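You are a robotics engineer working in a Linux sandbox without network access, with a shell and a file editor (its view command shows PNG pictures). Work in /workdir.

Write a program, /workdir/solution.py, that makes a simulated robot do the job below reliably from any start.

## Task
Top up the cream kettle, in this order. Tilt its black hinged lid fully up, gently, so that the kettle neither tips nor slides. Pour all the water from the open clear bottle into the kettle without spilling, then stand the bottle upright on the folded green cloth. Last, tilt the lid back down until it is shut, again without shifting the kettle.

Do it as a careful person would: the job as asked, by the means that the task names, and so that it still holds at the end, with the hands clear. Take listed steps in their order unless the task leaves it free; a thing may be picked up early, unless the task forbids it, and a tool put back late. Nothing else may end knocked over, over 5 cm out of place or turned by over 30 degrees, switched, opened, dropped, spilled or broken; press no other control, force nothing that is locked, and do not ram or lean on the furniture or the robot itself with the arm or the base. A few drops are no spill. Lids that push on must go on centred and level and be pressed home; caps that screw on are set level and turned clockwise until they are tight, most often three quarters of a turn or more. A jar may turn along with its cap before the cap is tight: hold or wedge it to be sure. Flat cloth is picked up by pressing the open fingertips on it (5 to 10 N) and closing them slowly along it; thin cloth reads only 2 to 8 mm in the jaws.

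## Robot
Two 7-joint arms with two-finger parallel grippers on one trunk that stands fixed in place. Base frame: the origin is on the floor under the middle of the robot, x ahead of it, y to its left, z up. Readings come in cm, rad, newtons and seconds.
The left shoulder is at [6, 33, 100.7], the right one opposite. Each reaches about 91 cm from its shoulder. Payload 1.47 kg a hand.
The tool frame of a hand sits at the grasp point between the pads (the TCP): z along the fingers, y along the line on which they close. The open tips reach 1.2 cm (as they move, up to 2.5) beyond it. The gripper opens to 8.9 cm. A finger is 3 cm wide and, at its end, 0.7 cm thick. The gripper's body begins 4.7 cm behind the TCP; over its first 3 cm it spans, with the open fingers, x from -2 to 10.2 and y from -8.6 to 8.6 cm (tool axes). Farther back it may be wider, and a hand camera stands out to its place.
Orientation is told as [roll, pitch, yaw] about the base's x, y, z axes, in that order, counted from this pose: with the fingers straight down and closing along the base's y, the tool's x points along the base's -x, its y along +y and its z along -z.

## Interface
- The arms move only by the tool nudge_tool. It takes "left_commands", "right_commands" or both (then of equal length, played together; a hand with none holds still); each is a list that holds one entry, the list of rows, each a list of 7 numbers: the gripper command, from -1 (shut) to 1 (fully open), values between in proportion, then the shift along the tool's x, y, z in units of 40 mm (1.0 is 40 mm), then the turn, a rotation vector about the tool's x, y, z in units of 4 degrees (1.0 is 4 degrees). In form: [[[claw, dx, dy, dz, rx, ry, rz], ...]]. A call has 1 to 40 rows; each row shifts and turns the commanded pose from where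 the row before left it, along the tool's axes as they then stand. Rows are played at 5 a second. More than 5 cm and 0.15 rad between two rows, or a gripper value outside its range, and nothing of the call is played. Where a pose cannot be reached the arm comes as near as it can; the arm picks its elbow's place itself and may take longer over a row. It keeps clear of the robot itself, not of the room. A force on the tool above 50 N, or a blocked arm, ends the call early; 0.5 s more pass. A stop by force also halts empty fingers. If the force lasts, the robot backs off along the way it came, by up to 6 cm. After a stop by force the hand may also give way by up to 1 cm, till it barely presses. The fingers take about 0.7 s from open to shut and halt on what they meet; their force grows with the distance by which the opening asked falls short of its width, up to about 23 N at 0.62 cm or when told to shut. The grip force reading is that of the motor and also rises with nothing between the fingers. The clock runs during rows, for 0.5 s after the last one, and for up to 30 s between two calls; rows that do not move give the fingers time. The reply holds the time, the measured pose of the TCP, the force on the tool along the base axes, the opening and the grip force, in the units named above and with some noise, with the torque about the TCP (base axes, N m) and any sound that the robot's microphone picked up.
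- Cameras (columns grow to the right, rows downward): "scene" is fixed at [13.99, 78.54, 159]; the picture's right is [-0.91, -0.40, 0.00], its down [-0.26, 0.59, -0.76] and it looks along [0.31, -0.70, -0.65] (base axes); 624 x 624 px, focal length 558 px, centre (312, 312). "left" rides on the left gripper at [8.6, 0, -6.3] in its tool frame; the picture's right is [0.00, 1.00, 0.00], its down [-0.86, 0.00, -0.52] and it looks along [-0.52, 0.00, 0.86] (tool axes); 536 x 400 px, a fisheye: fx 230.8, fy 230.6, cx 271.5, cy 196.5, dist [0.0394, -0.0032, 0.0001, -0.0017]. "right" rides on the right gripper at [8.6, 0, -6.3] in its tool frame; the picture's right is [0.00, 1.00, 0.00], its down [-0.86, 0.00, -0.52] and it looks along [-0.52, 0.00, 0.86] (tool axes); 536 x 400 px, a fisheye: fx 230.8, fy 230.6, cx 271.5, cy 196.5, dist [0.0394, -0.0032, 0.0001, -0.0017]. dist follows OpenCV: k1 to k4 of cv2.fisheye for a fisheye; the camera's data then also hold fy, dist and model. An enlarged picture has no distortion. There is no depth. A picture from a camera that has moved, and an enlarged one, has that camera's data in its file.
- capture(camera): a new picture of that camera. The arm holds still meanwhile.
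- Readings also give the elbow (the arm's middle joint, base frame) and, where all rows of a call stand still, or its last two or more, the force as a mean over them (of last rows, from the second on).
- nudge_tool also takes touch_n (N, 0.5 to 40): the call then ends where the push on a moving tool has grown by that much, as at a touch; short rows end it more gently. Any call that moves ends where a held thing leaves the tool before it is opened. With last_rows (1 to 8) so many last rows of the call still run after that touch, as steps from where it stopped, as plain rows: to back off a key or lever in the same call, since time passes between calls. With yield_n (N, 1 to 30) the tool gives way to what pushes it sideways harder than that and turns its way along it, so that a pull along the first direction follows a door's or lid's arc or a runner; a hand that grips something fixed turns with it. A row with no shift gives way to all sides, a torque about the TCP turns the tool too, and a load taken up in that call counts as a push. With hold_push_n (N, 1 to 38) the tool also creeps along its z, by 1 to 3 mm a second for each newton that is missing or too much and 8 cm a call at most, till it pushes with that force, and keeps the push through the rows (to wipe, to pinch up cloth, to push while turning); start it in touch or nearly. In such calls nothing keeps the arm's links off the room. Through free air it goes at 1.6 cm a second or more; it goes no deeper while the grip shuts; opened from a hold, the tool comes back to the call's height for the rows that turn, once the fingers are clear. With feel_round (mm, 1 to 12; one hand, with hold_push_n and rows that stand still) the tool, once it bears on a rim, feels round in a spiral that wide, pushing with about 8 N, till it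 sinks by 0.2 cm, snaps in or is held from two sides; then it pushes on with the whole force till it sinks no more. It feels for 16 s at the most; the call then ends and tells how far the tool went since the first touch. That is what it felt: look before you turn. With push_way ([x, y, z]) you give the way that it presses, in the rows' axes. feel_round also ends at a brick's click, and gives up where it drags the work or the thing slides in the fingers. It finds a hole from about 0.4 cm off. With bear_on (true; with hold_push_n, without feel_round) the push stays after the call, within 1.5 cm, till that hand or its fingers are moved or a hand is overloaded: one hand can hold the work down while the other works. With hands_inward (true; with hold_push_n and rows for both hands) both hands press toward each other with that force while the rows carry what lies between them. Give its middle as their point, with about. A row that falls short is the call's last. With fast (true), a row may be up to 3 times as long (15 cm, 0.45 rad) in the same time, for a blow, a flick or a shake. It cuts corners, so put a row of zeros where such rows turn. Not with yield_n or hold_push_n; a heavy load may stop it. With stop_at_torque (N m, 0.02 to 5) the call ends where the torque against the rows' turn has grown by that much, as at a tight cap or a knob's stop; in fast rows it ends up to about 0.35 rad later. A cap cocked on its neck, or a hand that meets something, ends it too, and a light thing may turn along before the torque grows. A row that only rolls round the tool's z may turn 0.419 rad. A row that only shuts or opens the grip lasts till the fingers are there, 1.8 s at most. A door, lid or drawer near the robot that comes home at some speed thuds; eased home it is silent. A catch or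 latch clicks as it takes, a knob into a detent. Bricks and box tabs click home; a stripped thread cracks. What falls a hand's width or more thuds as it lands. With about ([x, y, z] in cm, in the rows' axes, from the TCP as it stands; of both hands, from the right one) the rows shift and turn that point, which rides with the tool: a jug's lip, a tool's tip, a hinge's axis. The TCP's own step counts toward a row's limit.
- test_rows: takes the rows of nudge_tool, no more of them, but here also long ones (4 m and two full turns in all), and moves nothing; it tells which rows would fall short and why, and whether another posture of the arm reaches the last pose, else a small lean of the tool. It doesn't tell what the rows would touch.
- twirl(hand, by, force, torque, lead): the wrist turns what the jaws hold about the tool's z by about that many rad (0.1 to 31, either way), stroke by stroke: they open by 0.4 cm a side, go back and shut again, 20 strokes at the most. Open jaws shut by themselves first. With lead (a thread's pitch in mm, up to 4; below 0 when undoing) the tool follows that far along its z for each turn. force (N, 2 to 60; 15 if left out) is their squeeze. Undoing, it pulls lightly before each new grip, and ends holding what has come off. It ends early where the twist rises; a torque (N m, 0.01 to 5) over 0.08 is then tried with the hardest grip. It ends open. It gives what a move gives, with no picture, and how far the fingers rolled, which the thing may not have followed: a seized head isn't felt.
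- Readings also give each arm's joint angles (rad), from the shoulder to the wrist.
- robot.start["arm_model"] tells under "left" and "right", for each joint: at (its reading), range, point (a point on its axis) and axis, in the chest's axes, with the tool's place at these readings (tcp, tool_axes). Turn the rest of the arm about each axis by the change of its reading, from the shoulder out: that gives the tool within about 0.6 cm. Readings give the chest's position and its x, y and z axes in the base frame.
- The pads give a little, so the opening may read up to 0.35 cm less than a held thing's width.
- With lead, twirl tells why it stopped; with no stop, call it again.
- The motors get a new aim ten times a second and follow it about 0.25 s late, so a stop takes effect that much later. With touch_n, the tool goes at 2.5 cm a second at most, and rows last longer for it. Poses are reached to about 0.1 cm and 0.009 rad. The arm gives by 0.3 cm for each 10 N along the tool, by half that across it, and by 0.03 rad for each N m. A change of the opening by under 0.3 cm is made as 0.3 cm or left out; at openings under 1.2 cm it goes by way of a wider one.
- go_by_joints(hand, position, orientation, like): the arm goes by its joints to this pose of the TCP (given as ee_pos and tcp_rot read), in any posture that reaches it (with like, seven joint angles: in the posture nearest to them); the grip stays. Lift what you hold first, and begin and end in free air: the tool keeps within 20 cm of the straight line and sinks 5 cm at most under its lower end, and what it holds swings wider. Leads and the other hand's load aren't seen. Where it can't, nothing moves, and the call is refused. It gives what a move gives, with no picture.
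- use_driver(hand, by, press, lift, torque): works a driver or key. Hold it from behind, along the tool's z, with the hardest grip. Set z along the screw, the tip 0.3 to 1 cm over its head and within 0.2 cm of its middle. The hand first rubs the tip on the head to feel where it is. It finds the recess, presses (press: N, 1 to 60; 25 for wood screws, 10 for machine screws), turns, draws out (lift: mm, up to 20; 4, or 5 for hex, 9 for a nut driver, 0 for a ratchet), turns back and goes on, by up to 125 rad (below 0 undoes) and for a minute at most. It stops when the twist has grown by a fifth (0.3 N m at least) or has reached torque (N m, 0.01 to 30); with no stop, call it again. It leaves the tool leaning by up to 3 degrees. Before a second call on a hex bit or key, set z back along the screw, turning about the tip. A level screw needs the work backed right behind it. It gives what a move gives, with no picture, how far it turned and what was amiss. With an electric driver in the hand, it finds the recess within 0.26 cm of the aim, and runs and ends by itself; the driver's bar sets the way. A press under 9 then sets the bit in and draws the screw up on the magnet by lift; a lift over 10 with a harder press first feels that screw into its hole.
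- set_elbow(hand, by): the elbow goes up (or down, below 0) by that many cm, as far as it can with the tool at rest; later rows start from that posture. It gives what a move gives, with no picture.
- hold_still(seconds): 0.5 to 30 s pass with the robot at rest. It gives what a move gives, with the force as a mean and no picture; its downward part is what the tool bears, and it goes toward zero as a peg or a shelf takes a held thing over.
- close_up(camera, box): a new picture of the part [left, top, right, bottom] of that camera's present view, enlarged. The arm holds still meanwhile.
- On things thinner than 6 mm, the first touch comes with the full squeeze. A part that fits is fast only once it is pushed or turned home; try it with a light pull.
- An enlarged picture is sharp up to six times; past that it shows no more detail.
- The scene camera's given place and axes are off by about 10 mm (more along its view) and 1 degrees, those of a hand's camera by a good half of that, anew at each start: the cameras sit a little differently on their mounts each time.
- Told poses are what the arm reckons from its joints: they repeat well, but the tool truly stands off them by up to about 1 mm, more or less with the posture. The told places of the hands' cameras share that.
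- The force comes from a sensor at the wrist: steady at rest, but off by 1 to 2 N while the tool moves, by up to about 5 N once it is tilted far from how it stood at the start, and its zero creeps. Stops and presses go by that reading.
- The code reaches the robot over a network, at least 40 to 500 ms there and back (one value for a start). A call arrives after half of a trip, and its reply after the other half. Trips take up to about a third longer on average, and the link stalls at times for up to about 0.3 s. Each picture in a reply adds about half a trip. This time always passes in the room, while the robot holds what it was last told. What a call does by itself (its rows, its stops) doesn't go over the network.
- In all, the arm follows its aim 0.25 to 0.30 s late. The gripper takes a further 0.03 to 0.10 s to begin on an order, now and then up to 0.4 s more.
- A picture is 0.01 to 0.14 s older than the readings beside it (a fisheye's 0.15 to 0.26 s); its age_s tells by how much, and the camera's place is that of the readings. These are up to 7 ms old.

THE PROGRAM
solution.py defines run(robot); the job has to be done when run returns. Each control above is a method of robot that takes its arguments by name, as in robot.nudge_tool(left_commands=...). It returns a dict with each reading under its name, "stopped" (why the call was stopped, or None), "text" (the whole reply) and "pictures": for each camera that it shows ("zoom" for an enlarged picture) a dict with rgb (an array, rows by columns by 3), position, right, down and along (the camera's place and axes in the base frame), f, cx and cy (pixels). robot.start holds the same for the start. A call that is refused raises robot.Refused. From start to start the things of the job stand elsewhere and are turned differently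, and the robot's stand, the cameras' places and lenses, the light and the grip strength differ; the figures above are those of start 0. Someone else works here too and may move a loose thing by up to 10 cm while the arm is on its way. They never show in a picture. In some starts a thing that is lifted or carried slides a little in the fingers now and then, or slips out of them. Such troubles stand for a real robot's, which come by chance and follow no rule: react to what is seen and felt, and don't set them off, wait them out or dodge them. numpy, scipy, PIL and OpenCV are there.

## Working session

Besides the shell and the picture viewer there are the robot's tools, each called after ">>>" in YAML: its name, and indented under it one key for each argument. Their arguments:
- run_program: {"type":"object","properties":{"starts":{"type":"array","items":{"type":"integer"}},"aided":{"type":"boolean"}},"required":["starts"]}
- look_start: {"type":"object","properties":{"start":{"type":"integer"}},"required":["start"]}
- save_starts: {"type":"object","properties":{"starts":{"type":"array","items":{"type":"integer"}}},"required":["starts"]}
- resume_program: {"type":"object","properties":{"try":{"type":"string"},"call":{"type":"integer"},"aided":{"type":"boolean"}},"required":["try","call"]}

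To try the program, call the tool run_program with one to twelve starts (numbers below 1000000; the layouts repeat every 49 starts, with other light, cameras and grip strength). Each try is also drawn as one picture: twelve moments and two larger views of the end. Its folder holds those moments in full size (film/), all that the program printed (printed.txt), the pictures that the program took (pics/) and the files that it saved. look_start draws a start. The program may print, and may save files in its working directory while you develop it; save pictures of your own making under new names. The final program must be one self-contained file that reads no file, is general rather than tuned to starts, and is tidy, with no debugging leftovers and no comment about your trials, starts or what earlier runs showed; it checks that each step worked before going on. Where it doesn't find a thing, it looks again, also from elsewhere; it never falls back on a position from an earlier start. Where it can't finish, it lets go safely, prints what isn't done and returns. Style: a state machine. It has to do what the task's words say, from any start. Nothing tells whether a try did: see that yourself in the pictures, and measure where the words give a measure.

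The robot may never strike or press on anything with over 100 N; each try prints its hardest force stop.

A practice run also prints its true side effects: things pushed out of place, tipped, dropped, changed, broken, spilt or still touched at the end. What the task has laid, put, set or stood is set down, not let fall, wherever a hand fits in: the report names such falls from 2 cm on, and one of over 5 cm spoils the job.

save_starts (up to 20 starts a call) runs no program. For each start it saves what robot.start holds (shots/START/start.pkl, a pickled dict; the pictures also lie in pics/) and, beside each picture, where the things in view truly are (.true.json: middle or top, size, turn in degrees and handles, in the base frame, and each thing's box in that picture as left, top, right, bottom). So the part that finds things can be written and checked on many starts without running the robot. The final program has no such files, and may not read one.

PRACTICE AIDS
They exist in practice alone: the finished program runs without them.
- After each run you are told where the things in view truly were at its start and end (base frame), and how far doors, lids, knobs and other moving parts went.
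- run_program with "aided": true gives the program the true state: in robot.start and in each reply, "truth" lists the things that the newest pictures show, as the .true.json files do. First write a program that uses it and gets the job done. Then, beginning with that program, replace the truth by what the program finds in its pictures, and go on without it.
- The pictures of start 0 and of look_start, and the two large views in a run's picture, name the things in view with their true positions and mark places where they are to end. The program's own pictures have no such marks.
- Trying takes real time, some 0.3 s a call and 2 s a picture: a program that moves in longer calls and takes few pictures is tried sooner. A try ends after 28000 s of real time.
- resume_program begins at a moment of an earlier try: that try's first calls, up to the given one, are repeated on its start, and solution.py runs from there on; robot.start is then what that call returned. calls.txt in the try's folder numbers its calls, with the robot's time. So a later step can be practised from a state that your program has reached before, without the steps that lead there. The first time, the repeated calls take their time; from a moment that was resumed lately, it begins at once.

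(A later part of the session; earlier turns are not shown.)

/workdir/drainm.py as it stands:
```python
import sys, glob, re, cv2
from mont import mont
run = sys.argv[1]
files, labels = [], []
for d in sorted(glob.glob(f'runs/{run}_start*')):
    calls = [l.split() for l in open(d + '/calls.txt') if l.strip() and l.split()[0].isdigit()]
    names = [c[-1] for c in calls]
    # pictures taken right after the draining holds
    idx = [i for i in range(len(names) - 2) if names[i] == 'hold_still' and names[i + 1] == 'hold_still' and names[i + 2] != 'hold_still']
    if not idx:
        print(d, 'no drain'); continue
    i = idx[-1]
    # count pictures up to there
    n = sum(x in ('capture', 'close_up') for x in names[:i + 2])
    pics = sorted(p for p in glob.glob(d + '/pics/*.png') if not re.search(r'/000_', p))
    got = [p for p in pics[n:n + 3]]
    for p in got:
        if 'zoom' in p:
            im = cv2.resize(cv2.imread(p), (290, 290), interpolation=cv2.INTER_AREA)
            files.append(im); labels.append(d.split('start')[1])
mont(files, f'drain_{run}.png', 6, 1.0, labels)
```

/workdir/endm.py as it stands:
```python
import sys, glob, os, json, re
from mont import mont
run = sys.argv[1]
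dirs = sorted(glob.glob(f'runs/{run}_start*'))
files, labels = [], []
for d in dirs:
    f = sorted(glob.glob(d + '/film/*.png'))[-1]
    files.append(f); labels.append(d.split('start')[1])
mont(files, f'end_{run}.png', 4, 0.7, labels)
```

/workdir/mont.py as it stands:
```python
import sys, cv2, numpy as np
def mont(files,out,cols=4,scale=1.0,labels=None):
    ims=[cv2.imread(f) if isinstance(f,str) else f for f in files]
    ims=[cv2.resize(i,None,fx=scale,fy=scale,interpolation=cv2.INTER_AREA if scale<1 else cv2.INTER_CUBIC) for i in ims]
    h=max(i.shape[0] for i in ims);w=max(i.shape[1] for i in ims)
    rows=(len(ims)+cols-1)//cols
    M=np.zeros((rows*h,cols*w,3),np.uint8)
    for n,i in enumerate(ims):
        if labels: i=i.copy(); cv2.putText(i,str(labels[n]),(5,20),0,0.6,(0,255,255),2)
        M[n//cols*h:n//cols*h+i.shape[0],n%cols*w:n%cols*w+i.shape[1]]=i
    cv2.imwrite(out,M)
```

```bash
cd /workdir && python endm.py 040 && python drainm.py 040 && sed -n 900,1400p solution.py
```

```text
        radius = np.maximum(norm(p[..., :2]), 1e-9)
        angle = np.arctan2(radius, p[..., 2])
        if "dist" in lens:
            bent = np.minimum(angle, 1.5) * np.polyval([*lens["dist"][::-1], 1.0], np.minimum(angle, 1.5) ** 2)
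        else:
            bent = np.tan(np.minimum(angle, 1.5))
        focal = [lens["f"], lens.get("fy", lens["f"])]
        return p[..., :2] * (bent / radius)[..., None] * focal + [lens["cx"], lens["cy"]]

    def sample(self, image, points):
        """The values of an image of this view at the points, and which of the points it covers."""
        spots, (height, width) = self.project(points), image.shape[:2]
        covered = np.all((spots > 1) & (spots < [width - 2, height - 2]), -1)
        if "dist" in self.picture:
            covered &= norm(spots - [self.picture["cx"], self.picture["cy"]]) < FISHEYE_REACH * self.picture["f"]
        grid = np.clip(spots, -9, 2000).astype(np.float32).reshape(-1, spots.shape[-2], 2)
        values = cv2.remap(image, grid, None, cv2.INTER_LINEAR, borderMode=cv2.BORDER_REPLICATE)
        return values.reshape(covered.shape + image.shape[2:]), covered

    def hidden(self, points):
        """Which of the points lie behind the robot's arms or what they hold."""
        middles, sights = self.arms[0] - self.eye, points - self.eye
        along = unit(sights) @ middles.T
        near = (along > 2.0) & (along < norm(sights)[..., None])
        return (near & (np.sum(middles ** 2, -1) - along ** 2 < self.arms[1] ** 2)).any(-1)


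class Cameras:
    """Takes pictures and knows how each camera truly sits on its mount."""

    def __init__(self, body):
        self.body = body
        self.lenses = body.robot.start["pictures"]
        self.trusted = CAMERAS
        self.errors = dict.fromkeys(CAMERAS, pose())
        self.mounts = {camera: inverse(self.carrier(camera)) @ camera_pose(self.lenses[camera]) for camera in CAMERAS}

    def carrier(self, camera):
        return self.body.tool(camera) if camera in HANDS else camera_pose(self.lenses[camera])

    def view(self, camera, picture):
        return View(camera, picture, self.carrier(camera), joined(map(self.body.balls, HANDS)), self.errors[camera])

    def wide(self, camera):
        return self.view(camera, self.body.robot.capture(camera=camera)["pictures"][camera])

    def close(self, camera, middle, radius):
        """A picture that a ball of this radius fills, or None where the camera doesn't face it."""
        placed, lens = self.carrier(camera) @ self.mounts[camera], self.lenses[camera]
        now = dict(lens, position=place_of(placed), right=placed[:3, 0], down=placed[:3, 1], along=placed[:3, 2])
        spot, size = self.view(camera, now).project(middle), np.array(lens["rgb"].shape[1::-1])
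        if np.any(spot < 0) or np.any(spot > size):
            return None
        half = max(lens["f"] * np.arctan2(radius, norm(middle - place_of(placed))), size[0] / 12)
        if half > 150:
            return self.wide(camera)
        spot = np.clip(spot, half, size - half)
        box = [int(edge) for edge in (*(spot - half), *(spot + half))]
        return self.view(camera, self.body.robot.close_up(camera=camera, box=box)["pictures"]["zoom"])

    def all_wide(self):
        return [self.wide(camera) for camera in self.trusted]

    def all_close(self, middle, radius):
        return [view for view in (self.close(camera, middle, radius) for camera in self.trusted) if view]

    def aimed(self, hand, eye, target, roll=0.0):
        """The tool's pose at which its camera looks from eye at target."""
        along = unit(target - eye)
        right = unit(np.cross(along, UP + [0.3, 0.0, 0.0]))
        axes = np.column_stack([right, np.cross(along, right), along])
        return pose(axes @ turn(UP, roll), eye) @ inverse(self.mounts[hand])


# ------------------------------------------------------------------------------------------------
# How the cameras sit on their mounts: the stains on the bench must lie alike in all pictures
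# ------------------------------------------------------------------------------------------------

MAP_STEP = 0.25
BENCH_MAP = level_grid(42.0, 112.0, MAP_STEP, BENCH)
PATCH = 36
# The usual error of a mount: its shift in cm, then its turn in rad.
MOUNT_DOUBT = np.repeat([[0.45, 0.008], [0.45, 0.008], [1.0, 0.015]], 3, axis=1)


def bench_grain(view):
    """The bench's grain as seen from straight above; not a number off the picture and on white things lying there."""
    colours, covered = view.sample(view.picture["rgb"].astype(np.float32), BENCH_MAP)
    light = np.log(colours.mean(-1) + 10)
    fine, coarse = (cv2.GaussianBlur(light, (0, 0), width) for width in (1.0, 5.0))
    green = cv2.GaussianBlur(np.log((colours[..., 1] + 5) / (colours[..., 0] + 5)), (0, 0), 5.0)
    if covered.any():
        covered &= (coarse < np.median(coarse[covered]) + 0.33) | (green > np.median(green[covered]) - 0.02)
    return np.where(covered, np.tanh((fine - coarse) / 0.08), np.nan).astype(np.float32)


def peak(values):
    """Where between its neighbours the middle one of three values peaks."""
    return 0.5 * (values[0] - values[2]) / min(values[0] - 2 * values[1] + values[2], -1e-9)


def matches(grain_a, grain_b, reach):
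    """Places on the bench as the first picture has them, and as the second has them; none that fit in two ways."""
    found, padded = [], np.pad(grain_b, reach, constant_values=np.nan)
    for i, j in product(*(range(0, size - PATCH, 24) for size in grain_a.shape)):
        patch = grain_a[i:i + PATCH, j:j + PATCH]
        window = padded[i:i + PATCH + 2 * reach, j:j + PATCH + 2 * reach]
        if np.isnan(patch.sum() + window[reach + PATCH // 2, reach + PATCH // 2]):
            continue
        likeness = cv2.matchTemplate(np.nan_to_num(window), patch, cv2.TM_CCOEFF_NORMED)
        a, b = np.unravel_index(likeness.argmax(), likeness.shape)
        if min(a, b) == 0 or max(a, b) == 2 * reach or np.isnan(window[a:a + PATCH, b:b + PATCH].sum()):
            continue
        rivals = likeness.copy()
        rivals[max(a - 4, 0):a + 5, max(b - 4, 0):b + 5] = 0.0
        if likeness[a, b] > max(0.6, rivals.max() + 0.1):
            shift = [a - reach + peak(likeness[a - 1:a + 2, b]), b - reach + peak(likeness[a, b - 1:b + 2]), 0.0]
            place = BENCH_MAP[i + PATCH // 2, j + PATCH // 2]
            found.append((place, place + MAP_STEP * np.array(shift)))
    return np.reshape(found, (-1, 2, 3))


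def mount_errors(views):
    """The error of each camera's mount, and how many places on the bench then agree in its pictures."""
    def errors_of(x):
        parts = x.reshape(3, 6) * MOUNT_DOUBT
        return {camera: pose(turn_by(part[3:]), part[:3]) for camera, part in zip(CAMERAS, parts)}

    def placed(x):
        errors = errors_of(x)
        return [replace(view, error=errors[view.camera]) for view in views]

    def misfits(x):
        poses = np.array([view.pose for view in placed(x)])[pairs]
        sights = rotated(rot_of(poses), rays)
        ranges = (BENCH - poses[..., 2, 3]) / sights[..., 2]
        places = place_of(poses) + ranges[..., None] * sights
        return (places[:, 0] - places[:, 1])[:, :2] / (0.0008 * norm(ranges / sights[..., 2]))[:, None]

    x = np.zeros(18)
    for reach, scales in ((44, (16.0, 6.0, 2.0)), (10, (2.0, 1.0)), (3, (1.0,))):
        now = placed(x)
        grains, poses = [bench_grain(view) for view in now], np.array([view.pose for view in now])
        found = {pair: matches(grains[pair[0]], grains[pair[1]], reach) for pair in combinations(range(len(views)), 2)}
        pairs = np.repeat(list(found), [len(places) for places in found.values()], axis=0)
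        rays = unit(carried(inverse(poses[pairs]), np.concatenate(list(found.values()))))
        for scale in scales:
            x = least_squares(lambda x: np.append(misfits(x), x), x, loss="cauchy", f_scale=scale, max_nfev=12).x
    agreeing = Counter(views[i].camera for i in pairs[norm(misfits(x)) < 2.0].ravel())
    return errors_of(x), agreeing


# ------------------------------------------------------------------------------------------------
# Finding the kettle: first by its light body and dark top, then by fitting its outline to the edges
# ------------------------------------------------------------------------------------------------

# In the kettle's frame. The body: height and radius. The lid: height, radius and chord. The handle's core: x and z.
BODY_SHAPE = np.array([(-18.32, 7.85), (-17.0, 7.83), (-15.0, 7.64), (-12.0, 7.31), (-8.0, 6.86), (-4.0, 6.38),
                       (-0.6, 5.95)])
LID_SHAPE = np.array([(-0.72, 5.3, -3.75), (-0.06, 5.92, -4.15), (0.08, 5.92, -4.15), (0.37, 5.3, -3.9),
                      (0.73, 3.0, -3.0), (0.86, 0.5, -0.5)])
HANDLE_LINE = np.array([(7.3, -2.1), (8.6, -2.0), (9.96, -2.0), (11.17, -2.58), (12.02, -3.68), (12.24, -5.2),
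                        (12.39, -8.0), (12.55, -11.0), (12.61, -13.4), (12.03, -14.6), (10.96, -15.43), (9.76, -15.8),
                        (8.7, -16.1)])
HANDLE_RADIUS = 1.11
BODY, BAND, HANDLE, LID = range(4)
CIRCLE = heading(np.linspace(0, 2 * np.pi, 72, endpoint=False))


def threaded(line, step):
    """Evenly spaced points along a line, and the line's direction at them."""
    marks = np.append(0.0, np.cumsum(norm(np.diff(line, axis=0))))
    at = np.arange(step / 2, marks[-1], step)
    before, points, after = (np.column_stack([np.interp(at + by, marks, axis) for axis in line.T])
                             for by in (-0.2, 0, 0.2))
    return points, unit(after - before)


def rim_of(corners, eye):
    """Points round a convex solid as the eye sees it, and their outward directions."""
    ahead = unit(corners.mean(0) - eye)
    across = unit(np.cross(ahead, [0.3, 0.5, 0.8]))
    flat = (corners - eye) @ np.column_stack([across, np.cross(ahead, across)]) / ((corners - eye) @ ahead)[:, None]
    hull = cv2.convexHull((1000 * flat).astype(np.float32), returnPoints=False).ravel()
    points, along = threaded(corners[np.append(hull, hull[0])], 0.45)
    return points, unit(np.cross(along, points - eye))


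def kettle_outline(eye, lid):
    """The edges that an eye sees, in the kettle's frame: their points, outward directions and parts."""
    wall, wall_out = rim_of((CIRCLE[:, None] * BODY_SHAPE[:, 1:] + BODY_SHAPE[:, :1] * UP).reshape(-1, 3), eye)
    plain = (wall[:, 2] > -17.0) & (wall[:, 2] < np.where(wall[:, 0] < -3.0, -5.0, -1.2))
    band = CIRCLE * BODY_SHAPE[0, 1] + BODY_SHAPE[0, 0] * UP
    band_out = unit(np.cross(np.cross(UP, CIRCLE), eye - band))
    facing = np.sum(CIRCLE * unit(eye - band), -1) > 0.3
    line = np.insert(HANDLE_LINE, 1, 0.0, axis=1)
    core, along = threaded(line, 0.5)
    side = unit(np.cross(along, core - eye))
    plate = CIRCLE[:, None] * LID_SHAPE[:, 1:2] + LID_SHAPE[:, :1] * UP
    plate[..., 0] = np.maximum(plate[..., 0], LID_SHAPE[:, 2])
    pieces = [(BODY, wall[plain], wall_out[plain]), (BAND, band[facing], band_out[facing]),
              (HANDLE, core + HANDLE_RADIUS * side, side), (HANDLE, core - HANDLE_RADIUS * side, -side),
              (LID, *rim_of(carried(lid_swing(lid), plate.reshape(-1, 3)), eye))]
    parts = np.concatenate([np.full(len(points), part) for part, points, _ in pieces])
    points, outward = (np.concatenate([piece[i] for piece in pieces]) for i in (1, 2))

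    sights = unit(eye - points)
    path = points[:, None] + sights[:, None] * np.arange(0.8, 22.0, 0.8)[:, None]
    in_body = norm(path[..., :2]) < np.interp(path[..., 2], *BODY_SHAPE.T, right=0.0) - 0.15
    at_lid = carried(inverse(lid_swing(lid)), path)
    in_lid = (norm(at_lid[..., :2]) < LID_RADIUS + 0.3) & (np.abs(at_lid[..., 2]) < 0.8) & (parts != LID)[:, None]
    handle_radius = HANDLE_RADIUS + np.where(parts == HANDLE, -0.2, 0.5)[:, None, None]
    in_handle = (norm(path[:, ::2, None] - core[::2]) < handle_radius).any(-1)
    over_mouth = norm((points - sights * (points[:, 2:] + 0.4) / sights[:, 2:])[:, :2]) < 5.8
    seen = ~(in_body.any(-1) | in_lid.any(-1) | in_handle.any(-1) | over_mouth & (parts == LID))
    return points[seen], outward[seen], parts[seen]


class Edges:
    """The edges that a picture shows across each point of the kettle's outline: their offsets and strengths."""

    def __init__(self, view, kettle, lid, reach):
        eye = carried(inverse(kettle), view.eye)
        points, outward, parts = kettle_outline(eye, lid)
        step = 0.03
        blur = int(np.ceil(max(0.08, 1.5 * norm(eye) / view.picture["f"]) / step))
        count = int(reach / step)
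        across = np.arange(-count - blur, count + blur + 1) * step
        along = unit(np.cross(outward, points - eye)) * np.array([-0.15, 0.0, 0.15])[:, None, None]
        probes = (points + along)[:, :, None] + outward[:, None] * across[:, None]
        colours, covered = view.sample(view.smooth, carried(kettle, probes))
        seen = covered.all((0, 2)) & ~view.hidden(carried(kettle, points))
        colours = colours.mean(0)
        inner, outer = colours[:, :-2 * blur], colours[:, 2 * blur:]
        rise = (outer - inner).mean(-1)
        change = np.select([parts[:, None] == BODY, parts[:, None] == BAND], [norm(outer - inner) / 1.7, -rise], rise)
        contrast = np.maximum(change, 0) / ((outer + inner).mean(-1) + 30.0)
        peaks = change == ndimage.maximum_filter1d(change, 2 * blur + 1, axis=1)
        self.offsets = across[blur:-blur]
        self.strengths = (peaks * np.tanh(contrast / 0.09) ** 2)[seen]
        self.points, self.outward, self.parts = points[seen], outward[seen], parts[seen]
        self.doubt = 0.08 + 0.001 * norm(eye)
        hinged = np.cross(self.points - HINGE, self.outward)[:, 1] * (self.parts == LID)
        self.levers = np.column_stack([self.outward, np.cross(self.points, self.outward), hinged])


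def fit_kettle(views, kettle, lid, reach, shut=False, unseen=0.0):
    """Moves the kettle and its lid until the outline lies on edges; also gives the share of each part that does.

    Each view may see all of it shifted a little, as far as its camera's place is in doubt.
    A part that is out of sight is credited with the share unseen."""
    count, drifts = len(views), np.zeros(3 * len(views))
    for widths in (np.geomspace(reach / 2, 0.25, 8), np.geomspace(0.3, 0.12, 6), np.geomspace(0.12, 0.08, 5)):
        edges = [Edges(view, kettle, lid, 2.5 * widths[0] + 0.4) for view in views]
        strengths, parts = (np.concatenate([getattr(e, name) for e in edges]) for name in ("strengths", "parts"))
        levers = np.vstack([np.hstack([e.levers, np.kron(np.eye(count)[i], e.outward)]) for i, e in enumerate(edges)])
        # The kettle stands about level, on the bench or with its edge on something thin.
        foot = BENCH + 6.0 * norm(kettle[2, :2]) - carried(kettle, -HINGE_HEIGHT * UP)[2]
        wished = np.concatenate([[0, 0, foot, -kettle[2, 1], kettle[2, 0], 0, 0], np.zeros(3 * count)])
        doubts = np.concatenate([[2, 2, 0.08, 0.007, 0.007, 0.2, 1e-4 if shut else 0.2],
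                                 np.repeat([e.doubt for e in edges], 3)])
        offsets, change = edges[0].offsets, np.append(np.zeros(7), drifts)
        for width in widths:
            shares = strengths * np.exp(-0.5 * ((offsets - (levers @ change)[:, None]) / width) ** 2)
            found = shares.sum(1)
            weights, aims = found / (found + 0.2) / (0.1 + 2 * width) ** 2, shares @ offsets / (found + 1e-9)
            change = np.linalg.solve(levers.T * weights @ levers + np.diag(doubts ** -2.0),
                                     levers.T @ (weights * aims) + wished / doubts ** 2)
        kettle, lid, drifts = kettle @ pose(turn_by(change[3:6]), change[:3]), lid + change[6], change[7:]
    seen = np.bincount(parts, minlength=4)
    missing = np.maximum(15 - seen, 0)
    return kettle, lid, (np.bincount(parts, found > 0.2, 4) + unseen * missing) / (seen + missing)


def kettle_places(views):
    """The places at which the views most agree on an even, light body between a dark top and a dark foot."""
    grid = level_grid(BENCH_FRONT, 96.0, 1.0, BENCH + HINGE_HEIGHT)
    places, front, scores = grid.reshape(-1, 3), np.linspace(-1.1, 1.1, 7), 0.0
    for view in views:
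        light, toward = np.log(view.smooth + 10), bearing(view.eye - places)

        def shades(angles, shape):
            around = heading(toward[:, None] + angles)[:, :, None] * shape[:, 1:] + shape[:, :1] * UP
            return view.sample(light, places[:, None] + around.reshape(len(places), -1, 3))

        wall, covered = shades(front, BODY_SHAPE[2:6])
        top, _ = shades(np.arange(8) * np.pi / 4, np.array([(0.0, 2.0), (0.0, 4.5)]))
        foot, _ = shades(front, BODY_SHAPE[:1] - [0.8, 0.0])
        beside, _ = shades([-np.pi / 2, np.pi / 2], BODY_SHAPE[2:6] + [0.0, 1.3])
        cream, black = (np.median(part, 1)[:, None] for part in (wall, top))
        signs = [np.tanh((wall - black)[..., 0] / 0.4), np.tanh((cream - top)[..., 0] / 0.4),
                 np.tanh((cream - foot)[..., 0] / 0.3), np.exp(-(norm(wall - cream) / 0.3) ** 2),
                 np.tanh(norm(beside - cream) / 0.25)]
        in_view = covered.all(1) & ~view.hidden(places - 5 * UP)
        scores += np.prod([np.maximum(sign.mean(1), 0) for sign in signs], 0) * in_view
    return best_places(scores.reshape(grid.shape[:2]), grid, 3, 6.0)


def darkness(views, kettle, lid, part):
    """How well a dark part stands out where this pose puts its outline."""
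    total = 0.0
    for view in views:
        points, outward, parts = kettle_outline(carried(inverse(kettle), view.eye), lid)
        if np.any(parts == part):
            probes = (points + outward * np.array([-0.8, -0.4, 0.7])[:, None, None])[:, parts == part]
            colours, covered = view.sample(view.smooth, carried(kettle, probes))
            light, seen = np.log(colours.mean(-1) + 10), covered.all(0) & ~view.hidden(carried(kettle, probes[1]))
            total += np.sum(seen * (np.tanh((light[2] - light[:2].max(0)) / 0.3) - 0.3))
    return total


def search_kettle(views, place):
    """The kettle's pose, its lid's angle and their agreement with the views, from a rough place."""
    place = place_of(fit_kettle(views, pose(place=place), 0.0, 2.5, shut=True)[0])
    turned = [pose(turn(UP, yaw), place) for yaw in np.radians(np.arange(0, 360, 6))]
    scores = np.array([[darkness(views, kettle, 0.0, HANDLE), darkness(views, kettle, LID_OPEN, LID)]
                       for kettle in turned])
    fits = []
    for kettle in (turned[i] for i in {scores[:, 0].argmax(), scores.sum(1).argmax()}):
        darkest = max(np.linspace(0, LID_OPEN, 9), key=lambda angle: darkness(views, kettle, angle, LID))
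        fits += [fit_kettle(views, *fit_kettle(views, kettle, lid, 1.5)[:2], 0.8) for lid in {0.0, darkest, LID_OPEN}]
    return max(fits, key=lambda fit: fit[2].sum())


# ------------------------------------------------------------------------------------------------
# Finding the bottle by the yellow ring on its neck, and the cloth by its green
# ------------------------------------------------------------------------------------------------

def yellowness(view):
    red, green, blue = np.moveaxis(view.smooth, -1, 0)
    return (np.minimum(red, 1.3 * green) - blue - np.maximum(green - red, 0)) / (red + blue + 30)


def greenness(view):
    red, green, blue = np.moveaxis(view.smooth, -1, 0)
    return (green - np.maximum(red, blue)) / (green + 15)


def ring_places(views, heights, count):
    """The places at which the views most agree on a small yellow spot."""
    grid = np.concatenate([level_grid(BENCH_FRONT, 96.0, 0.5, height) for height in heights])
    scores = np.zeros(grid.shape[:2])
    for view in views:
        yellow, covered = view.sample(yellowness(view), grid)
        yellow = np.maximum(yellow, np.median(yellow))
        spot = cv2.GaussianBlur(yellow, (0, 0), 1.5) - cv2.GaussianBlur(yellow, (0, 0), 4.0)
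        scores += covered * np.tanh(spot / 0.03)
    return best_places(scores, grid, count, 3.0)


def sight_ring(view, neck, reach):
    """The direction in which the view shows the ring within reach of the pose neck; None if it shows none."""
    ahead = unit(place_of(neck) - view.eye)
    across = unit(np.cross(ahead, [0.3, 0.5, 0.8]))
    axes, step = np.array([across, np.cross(ahead, across)]), 0.07
    offsets = np.arange(-reach - 3, reach + 3, step)
    plane = place_of(neck) + np.stack(np.meshgrid(offsets, offsets), -1) @ axes
    yellow, covered = view.sample(yellowness(view), plane)
    template = np.zeros((71, 71), np.float32)
    for point in rotated(rot_of(neck), CIRCLE * RING_RADIUS):
        column, row = np.round(axes @ point / step).astype(int) + 35
        template[row, column] += 1.0 if point @ ahead < 0.3 else 0.5
    template = cv2.GaussianBlur(template, (0, 0), 0.17 / step)
    yellow = (np.maximum(yellow - np.median(yellow), 0) * covered).astype(np.float32)
    likeness = cv2.matchTemplate(yellow, template, cv2.TM_CCOEFF_NORMED)
    strength = cv2.matchTemplate(yellow, template / template.sum(), cv2.TM_CCORR)
    row, column = np.unravel_index(np.argmax(likeness * np.minimum(strength, 0.1)), likeness.shape)
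    if likeness[row, column] < 0.68 or strength[row, column] < 0.07:
        return None
    return unit(plane[row + 35, column + 35] - view.eye)


def fit_ring(views, neck, reach, doubts):
    """The ring's middle, and how many views show it there; doubts tell how far off it may be along the axes of neck."""
    sightings = [(view.eye, sight_ring(view, neck, reach)) for view in views]
    sightings = [(eye, np.eye(3) - np.outer(sight, sight)) for eye, sight in sightings if sight is not None]
    belief = rot_of(neck) @ np.diag(np.power(doubts, -2.0)) @ rot_of(neck).T
    for count in range(len(sightings), 0, -1):
        fits = []
        for group in combinations(sightings, count):
            middle = np.linalg.solve(belief + sum(aside / 0.15 ** 2 for _, aside in group),
                                     belief @ place_of(neck) + sum(aside @ eye / 0.15 ** 2 for eye, aside in group))
            if max(norm(aside @ (middle - eye)) for eye, aside in group) < 0.55:
                fits.append(middle)
        if fits:
            return min(fits, key=lambda middle: norm(middle - place_of(neck))), count
    return place_of(neck), 0


def label_likeness(view, bottles):
    """How well the view shows the white label with its green lower edge for each pose of the bottle, from 0 to 1."""
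    toward, front = bearing(carried(inverse(bottles), view.eye)), np.linspace(-1.1, 1.1, 9)

    def shades(image, angles, radius, heights):
        around = heading(toward[:, None] + angles)[:, :, None] * radius + np.outer(heights, UP)
        values, covered = view.sample(image, carried(bottles[:, None], around.reshape(len(bottles), -1, 3)))
        return values.reshape(around.shape[:3]), covered.all(1)

    whiteness = np.log(view.smooth.min(-1) + 10)
    white, covered = shades(whiteness, front, BOTTLE_RADIUS, LABEL_WHITE)
    sides, beside = (shades(whiteness, [-np.pi / 2, np.pi / 2], BOTTLE_RADIUS + by, LABEL_WHITE)[0]
                     for by in (-0.6, 0.6))
    edge = shades(whiteness, front, BOTTLE_RADIUS, LABEL_GREEN)[0].min(-1, keepdims=True)
    green = shades(greenness(view), front, BOTTLE_RADIUS, LABEL_GREEN)[0].max(-1, keepdims=True)
    signs = [np.tanh((white - edge) / 0.5), np.tanh(green / 0.2), 0.6 + 0.4 * np.tanh((sides - beside) / 0.3)]
    return np.prod([np.maximum(sign.mean((1, 2)), 0) for sign in signs], 0) * covered


def fit_fallen(views, ring):
    """The pose of a lying bottle whose ring is about there; None if the views show none."""
    def likeliest():
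        bottles = lying(ring, np.radians(np.arange(0, 360, 1.5)))
        likeness = np.array([label_likeness(view, bottles) for view in views])
        best = ndimage.gaussian_filter1d(likeness.sum(0), 1.5, mode="wrap").argmax()
        return bottles[best], likeness[:, best].max()

    for reach in (3.0, 1.5):
        ring, count = fit_ring(views, likeliest()[0] @ pose(place=RING_HEIGHT * UP), reach, (0.3, 3.0, 3.0))
    bottle, likeness = likeliest()
    lies_low = -0.7 < ring[2] - BOTTLE_RADIUS - BENCH < CLOTH_THICKNESS + 1.5
    return bottle if count and likeness > 0.3 and lies_low else None


def find_cloth(views, expected=None):
    """The middle of the cloth's top and the share of it that was seen; in doubt, it lies where it is expected."""
    step = 0.5
    grid = level_grid(BENCH_FRONT - 10, 100.0, step, BENCH + CLOTH_THICKNESS / 2)
    votes = []
    for view in views:
        green, covered = view.sample(greenness(view), grid)
        votes.append(np.tanh((green - 0.22) / 0.06) * (covered & ~view.hidden(grid)))
    green = np.clip(2 * np.maximum(votes, 0).sum(0) + np.minimum(votes, 0).sum(0), -1, 1).astype(np.float32)
    around, scores = np.stack(np.meshgrid(*[np.arange(-30, 31) * step] * 2, [0.0]), -1)[:, :, 0], []
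    for yaw in np.radians(np.arange(0, 90, 9)):
        beyond = np.abs(around @ turn(UP, yaw)).max(-1) - CLOTH_SIDE / 2
        square = (beyond < 0) - 0.6 * ((beyond > 0) & (beyond < 2.5))
        scores.append(cv2.filter2D(green, -1, square.astype(np.float32)))
    scores = np.max(scores, 0) - (0.0 if expected is None else 40.0 * np.minimum(norm(grid - expected), 6.0))
    middle = best_places(scores, grid, 1, 0.0)[0]
    return middle + CLOTH_THICKNESS / 2 * UP, np.mean(green[norm(grid - middle) < CLOTH_SIDE / 2] > 0.3)


class Eyes:
    """Looks for the things of the job; raises Trouble where one is not to be seen."""

    def __init__(self, cameras):
        self.cameras = cameras

    def calibrate(self, views):
        """Works out the cameras' mounts; if the fixed camera does not agree with the others, it is done without."""
        errors, agreeing = mount_errors(views)
        if min(agreeing[hand] for hand in HANDS) < 60:
            raise Trouble("the cameras' pictures of the bench do not agree")
        self.cameras.errors, self.cameras.trusted = errors, CAMERAS if agreeing["scene"] >= 60 else HANDS

    def everything(self, before):
        views = self.cameras.all_wide()
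        scene = Scene(*self.seek_kettle(views), cloth=self.seek_cloth(views, before.cloth))
        return scene if self.cameras.body.hold else self.seek_bottle(views, scene)

    def kettle_views(self, place):
        return self.cameras.all_close(place - 4.0 * UP, 18.0)

    def seek_kettle(self, views):
        for place in kettle_places(views):
            close = self.kettle_views(place)
            kettle, lid, agreement = search_kettle(close, place)
            if agreement.mean() > 0.6 and agreement[HANDLE] > 0.45 and agreement[LID] > 0.35:
                return fit_kettle(close, kettle, 0.0, 0.6, shut=True)[:2] if lid < LID_IS_SHUT else (kettle, lid)
        raise Trouble("the kettle is not to be seen")

    def seek_bottle(self, views, scene):
        for place in ring_places(views, BENCH + RING_HEIGHT + np.array([0.0, CLOTH_THICKNESS]), 5):
            ring, count = fit_ring(self.cameras.all_close(place, 8.0), pose(place=place), 3.0, (5.0, 5.0, 5.0))
            if count >= 2 and -0.7 < ring[2] - RING_HEIGHT - BENCH < CLOTH_THICKNESS + 0.8:
                return replace(scene, bottle=ring - RING_HEIGHT * UP)
        for place in ring_places(views, [BENCH + BOTTLE_RADIUS], 8):
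            fallen = fit_fallen(self.cameras.all_close(place, 17.0), place)
            if fallen is not None:
                return replace(scene, fallen=fallen)
        raise Trouble("the bottle is not to be seen")

    def seek_cloth(self, views, expected):
        middle, share = find_cloth(views, expected)
        if share < 0.5:
            raise Trouble("the cloth is not to be seen")
        return middle

    def kettle(self, scene):
        views = self.kettle_views(place_of(scene.kettle))
        shut = scene.lid < LID_IS_SHUT
        kettle, lid, agreement = fit_kettle(views, scene.kettle, scene.lid, 1.2, shut, unseen=0.7)
        if agreement.mean() < 0.47 or agreement[LID] < 0.33 and not shut:
            raise Trouble("the kettle or its lid is no longer as it was")
        return replace(scene, kettle=kettle, lid=lid)

    def bottle(self, scene):
        neck = pose(place=scene.bottle + RING_HEIGHT * UP)
        views = self.cameras.all_close(place_of(neck), 8.0)
        ring, count = fit_ring(views, neck, 3.0, (1.0, 1.0, 0.2))
        if count == 0 and sum(not view.hidden(place_of(neck)) for view in views) > 0:
```

```bash
cd /workdir && cat build.sh && cat stub.py && cat aided.py && cat km.py && cat faults.py
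```

```text
#!/bin/sh
cd /workdir && cat parts/[a-z]_*.py > sol.py && grep -v '^ *trace(' sol.py > final.py
import sys; sys.path.insert(0,'/workdir')
import aided
def run(robot): aided.run(robot)
"""Development harness: logging robot and logging eyes (the program itself never sees the truth)."""
import pickle, numpy as np, cv2, traceback
import sol
from sol import *
from dev import true_scene
D=np.degrees; OUT=[]; JOB=[]
def say(*a):
    if not OUT: OUT.append(open('trace.txt','w'))
    print(*a,file=OUT[0],flush=True)
class Log:
    def __init__(s,robot): s.r=robot; s.start=robot.start; s.Refused=robot.Refused; s.log=[]; s.truth={}; s.note(robot.start); s.looks=[]
    def note(s,rep):
        now={t['name']:t for t in rep.get('truth',[])}
        for n,t in now.items():
            if n in s.truth and n in('kettle','folded cleaning cloth','water bottle') and norm(np.array(t['centre'])-s.truth[n]['centre'])>0.45 and not (n=='water bottle' and JOB and JOB[0].body.hold): say('   [truth]',JOB[0].body.readings['time_s'],n,'moved',s.truth[n]['centre'],'->',t['centre'],t.get('tilt'))
        s.truth.update(now)
    def __getattr__(s,n):
        f=getattr(s.r,n)
        def g(**k):
            try: rep=f(**k)
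            except s.Refused as e: say('   [refused]',n,str(e)[:100]); raise
            s.note(rep); s.log.append((n,k,{a:b for a,b in rep.items() if a not in('pictures',)})); return rep
        return g
    def save(s): pickle.dump(s.log,open('log.pkl','wb')); pickle.dump(s.looks,open('looks.pkl','wb'))
def pack(v): return dict(camera=v.camera,carrier=v.carrier,arms=v.arms,error=v.error,picture=dict(v.picture,rgb=cv2.imencode('.png',np.ascontiguousarray(v.picture['rgb']))[1]))
def unpack(d): return View(d['camera'],dict(d['picture'],rgb=cv2.imdecode(d['picture']['rgb'],1)),d['carrier'],d['arms'],d['error'])
TAKEN=[]
class LogCameras(Cameras):
    def wide(s,c): v=super().wide(c); TAKEN.append(v); return v
    def close(s,*a):
        v=super().close(*a)
        if v and not (TAKEN and TAKEN[-1] is v): TAKEN.append(v)
        return v
def logged(name):
    def g(s,*a,**k):
        TAKEN.clear(); r=s.cameras.body.robot; res=None; msg=''
        try:
            res=getattr(Eyes,name)(s,*a,**k); return res
        except Trouble as t: msg='TROUBLE '+str(t); raise
        finally:
            r.looks.append(dict(kind=name,views=[pack(v) for v in (a[0] if name=='calibrate' else TAKEN)],truth=dict(r.truth),time=JOB[0].body.readings['time_s'],args=None if name=='calibrate' else a,result=res))
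            if name=='calibrate': pickle.dump(s.cameras.errors,open('mounts.pkl','wb'))
            try: msg+=errors(name,res,a,r.truth) if r.truth and res is not None else ''
            except KeyError as e: msg+=f'no truth {e}'
            say('    eye',len(r.looks)-1,name,msg)
    return g
def errors(name,res,a,T):
    sc=true_scene(T); t=T['water bottle']; sc.bottle[2]=t['foot_top_z'][0]; out=[]
    if name=='grip':
        b=a[-2]@inverse(res); return f"{fmt(rotated(rot_of(b).T,carried(b,BOTTLE_HEIGHT/2*UP)-t['centre']))} tilt {D(np.arccos(min(1,b[2,2]))):.0f}/{t['tilt']} grip {fmt(place_of(res))}"
    if name in('everything','kettle'): out.append(f"K{fmt(carried(res.kettle@lid_swing(res.lid),KNOB)-T['kettle lid']['handles'][0])} yaw{D(turn_vector(rot_of(inverse(sc.kettle)@res.kettle)))[2]:.1f} lid{D(res.lid):.1f}/{T['kettle lid']['now']}")
    if name in('everything','bottle') and res.bottle is not None: out.append('B'+fmt(res.bottle-sc.bottle))
    if name in('everything','fallen') and res.fallen is not None: out.append(f"F{fmt(carried(res.fallen,BOTTLE_HEIGHT/2*UP)-t['centre'])} head {D(bearing(res.fallen[:3,2])):.0f}/{t['yaw']} tilt {t['tilt']}")
    if name in('everything','cloth'): out.append('C'+fmt(res.cloth-sc.cloth))
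    return ' '.join(out)
LogEyes=type('LogEyes',(Eyes,),{n:logged(n) for n in('calibrate','everything','kettle','bottle','cloth','grip','fallen')})
def fmt(x):
    if isinstance(x,dict): return '{'+' '.join(f'{k}:{fmt(v)}' for k,v in x.items() if k in('hand','score','spin','lean','slip','facing','veer','wary','pour','draw'))+'}'
    if isinstance(x,str) or x is None: return str(x)
    return np.array2string(np.round(x,2),suppress_small=True)
def trace(*a):
    t=JOB[0].body.robot.truth; extra=''
    if a[0]=='route' and np.abs(a[2]-a[3]).max()<0.15: return
    if a[0]=='swing' and t: extra=f"lid {t['kettle lid']['now']} {t['kettle']['centre']} {t['kettle']['yaw']} {t['kettle']['tilt']}"
    say('   ',*map(fmt,a),extra)
def both(*a):
    say(*a)
    if a[0].startswith(('  ','Could','The')): print(*a)
def run(robot):
    robot=Log(robot); sol.trace=trace; sol.print=both; sol.Eyes=LogEyes; sol.Cameras=LogCameras
    try:
        JOB.append(Job(robot)); JOB[0].run()
    finally: robot.save()

def resume(robot,mounts,stood_at,before=None):
    """Go on from a moment after the pouring."""
    robot=Log(robot); sol.trace=trace; sol.print=both; sol.Eyes=LogEyes; sol.Cameras=LogCameras
    import pickle
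    r=robot.r; pics={}
    for c in CAMERAS: rep=r.capture(camera=c); pics[c]=rep['pictures'][c]
    class R:
        start=dict(r.start,pictures=pics); Refused=r.Refused
        def __getattr__(s,n): return getattr(r,n)
    robot.start=R.start
    try:
        JOB.append(Job(robot)); j=JOB[0]; j.cameras.errors=pickle.load(open(mounts,'rb')); j.surveyed=j.poured=True; j.stood_at=np.array(stood_at)
        if before: before(j)
        j.survey=lambda: State.LOOK
        j.run()
    finally: robot.save()
import pickle,glob,sys,numpy as np
np.set_printoptions(suppress=True,precision=1,linewidth=220)
for f in sorted(sum([glob.glob(f'/workdir/runs/{r}_*/log.pkl') for r in sys.argv[1:]],[])):
    L=pickle.load(open(f,'rb')); last=None; out=[]; first=None; mt=0
    for n,k,r in L:
        T={t['name']:t for t in r.get('truth',[])}
        if 'kettle' not in T or 'kettle lid' not in T: continue
        c=np.array(T['kettle']['centre']); mt=max(mt,T['kettle']['tilt'])
        if first is None: first=last=c
        if np.abs(c-last).max()>0.15:
            rows=k.get('left_commands',k.get('right_commands',[[[0]*7]]))[0]; kind='jaws' if n=='nudge_tool' and not np.any(np.array(rows)[:,1:]) else n[:5]
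            out.append(f"{kind}@{T['kettle lid']['now']:.0f}:{np.linalg.norm(c-last):.1f}"); last=c
    if first is not None: print(f.split('/')[-2],f'total {np.linalg.norm(c-first):.1f} tilt {mt}',*out)
"""Development only: exercises the recovery paths."""
import aided, sol
from aided import *
class FaultyJob(Job):
    def __init__(s,robot):
        super().__init__(robot); s.n=Counter(); s.r=np.random.default_rng(int(abs(robot.start['pictures']['scene']['position'][0])*1000))
        s.plan={'kettle':{int(s.r.integers(1,4)),int(s.r.integers(8,10))},'bottle':{int(s.r.integers(2,6))},'cloth':{int(s.r.integers(1,3))}}
        s.dropped=s.plan['kettle'] in ({9,3},{8,2}) and s.plan['bottle']=={5}; say('plan',s.plan)
    def look_again(s,thing):
        s.n[thing]+=1
        if s.n[thing] in s.plan.get(thing,()): raise Trouble(f'INJECTED {thing} {s.n[thing]}')
        super().look_again(thing)
    def stand(s):
        if s.poured and not s.dropped:
            s.dropped=True; hand=s.body.hold.hand
            way=plan_stand(s.body.arms[hand],s.scene.cloth,s.body.hold.grip,s.surroundings(hand),s.rng,s.body.joints(hand)) or plan_stand(s.body.arms[hand],s.stood_at,s.body.hold.grip,s.surroundings(hand),s.rng)
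            route=s.route(hand,way['first']); n=int(s.r.integers(7,20)); s.body.follow_route(hand,route[:n])
            t=s.body.tool(hand); s.body.glide(hand,[pose(turn(heading(s.r.uniform(0,6.3)),0.25)@rot_of(t),place_of(t))],within=9)
            s.body.jaws(hand,JAW_SPAN); s.body.rest(1.0); s.body.jaws(hand,0.0); raise Trouble('INJECTED drop')
        return super().stand()
def run(robot):
    aided.Job=FaultyJob; aided.run(robot)
```

View /workdir/drain_040.png

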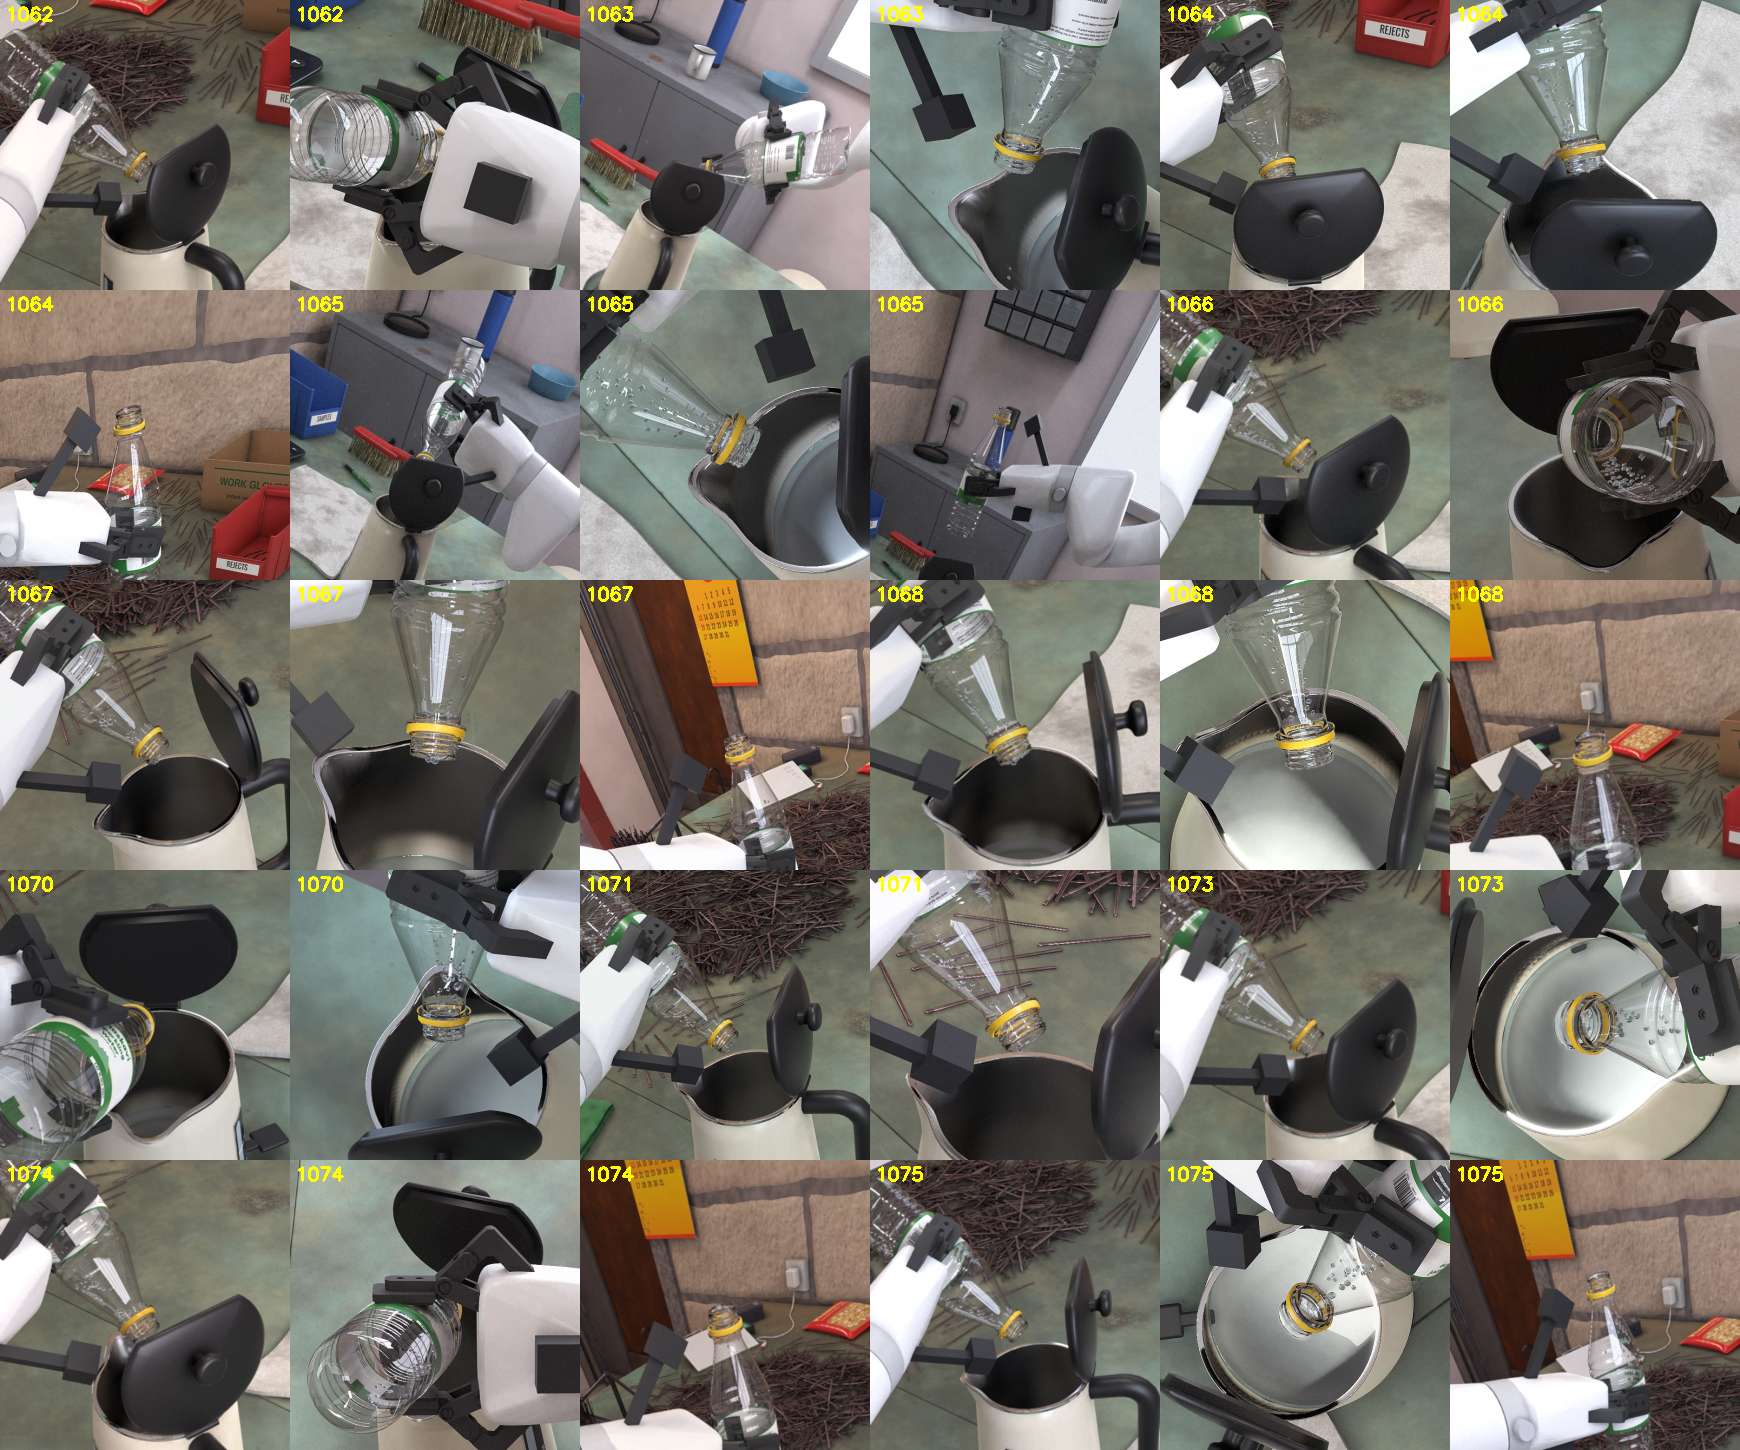

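```bash
cd /workdir && ls runs | sed 's/_start.*//' | uniq -c | tail -14; ls runs/*/log.pkl | sed 's/_start.*//' | uniq -c | tail -12; python km.py 030 031 032 033 034 | head -70
```

```text
      1 027
     12 028
      8 029
      2 030
      1 031
     12 032
      1 033
      1 034
      6 035
      3 036
     12 037
     12 038
     12 039
     12 040
      1 runs/011
      1 runs/022
      8 runs/024
      8 runs/026
     12 runs/028
      2 runs/030
     12 runs/032
      1 runs/033
      1 runs/034
      6 runs/035
      3 runs/036
030_start80 total 0.1 tilt 0
030_start84 total 0.2 tilt 0 nudge@34:0.2
032_start65 total 0.1 tilt 0
032_start87 total 0.1 tilt 0
032_start88 total 0.2 tilt 0 nudge@18:0.2
032_start89 total 0.1 tilt 0
032_start90 total 0.0 tilt 0
032_start91 total 0.0 tilt 0
032_start92 total 0.1 tilt 0
032_start93 total 0.1 tilt 0 nudge@77:0.2
032_start94 total 0.5 tilt 0 nudge@64:0.2 nudge@81:0.2 nudge@77:0.2
032_start95 total 0.1 tilt 1
032_start96 total 0.1 tilt 2
032_start97 total 0.0 tilt 0
033_start18 total 0.0 tilt 0
034_start18 total 0.0 tilt 0
```

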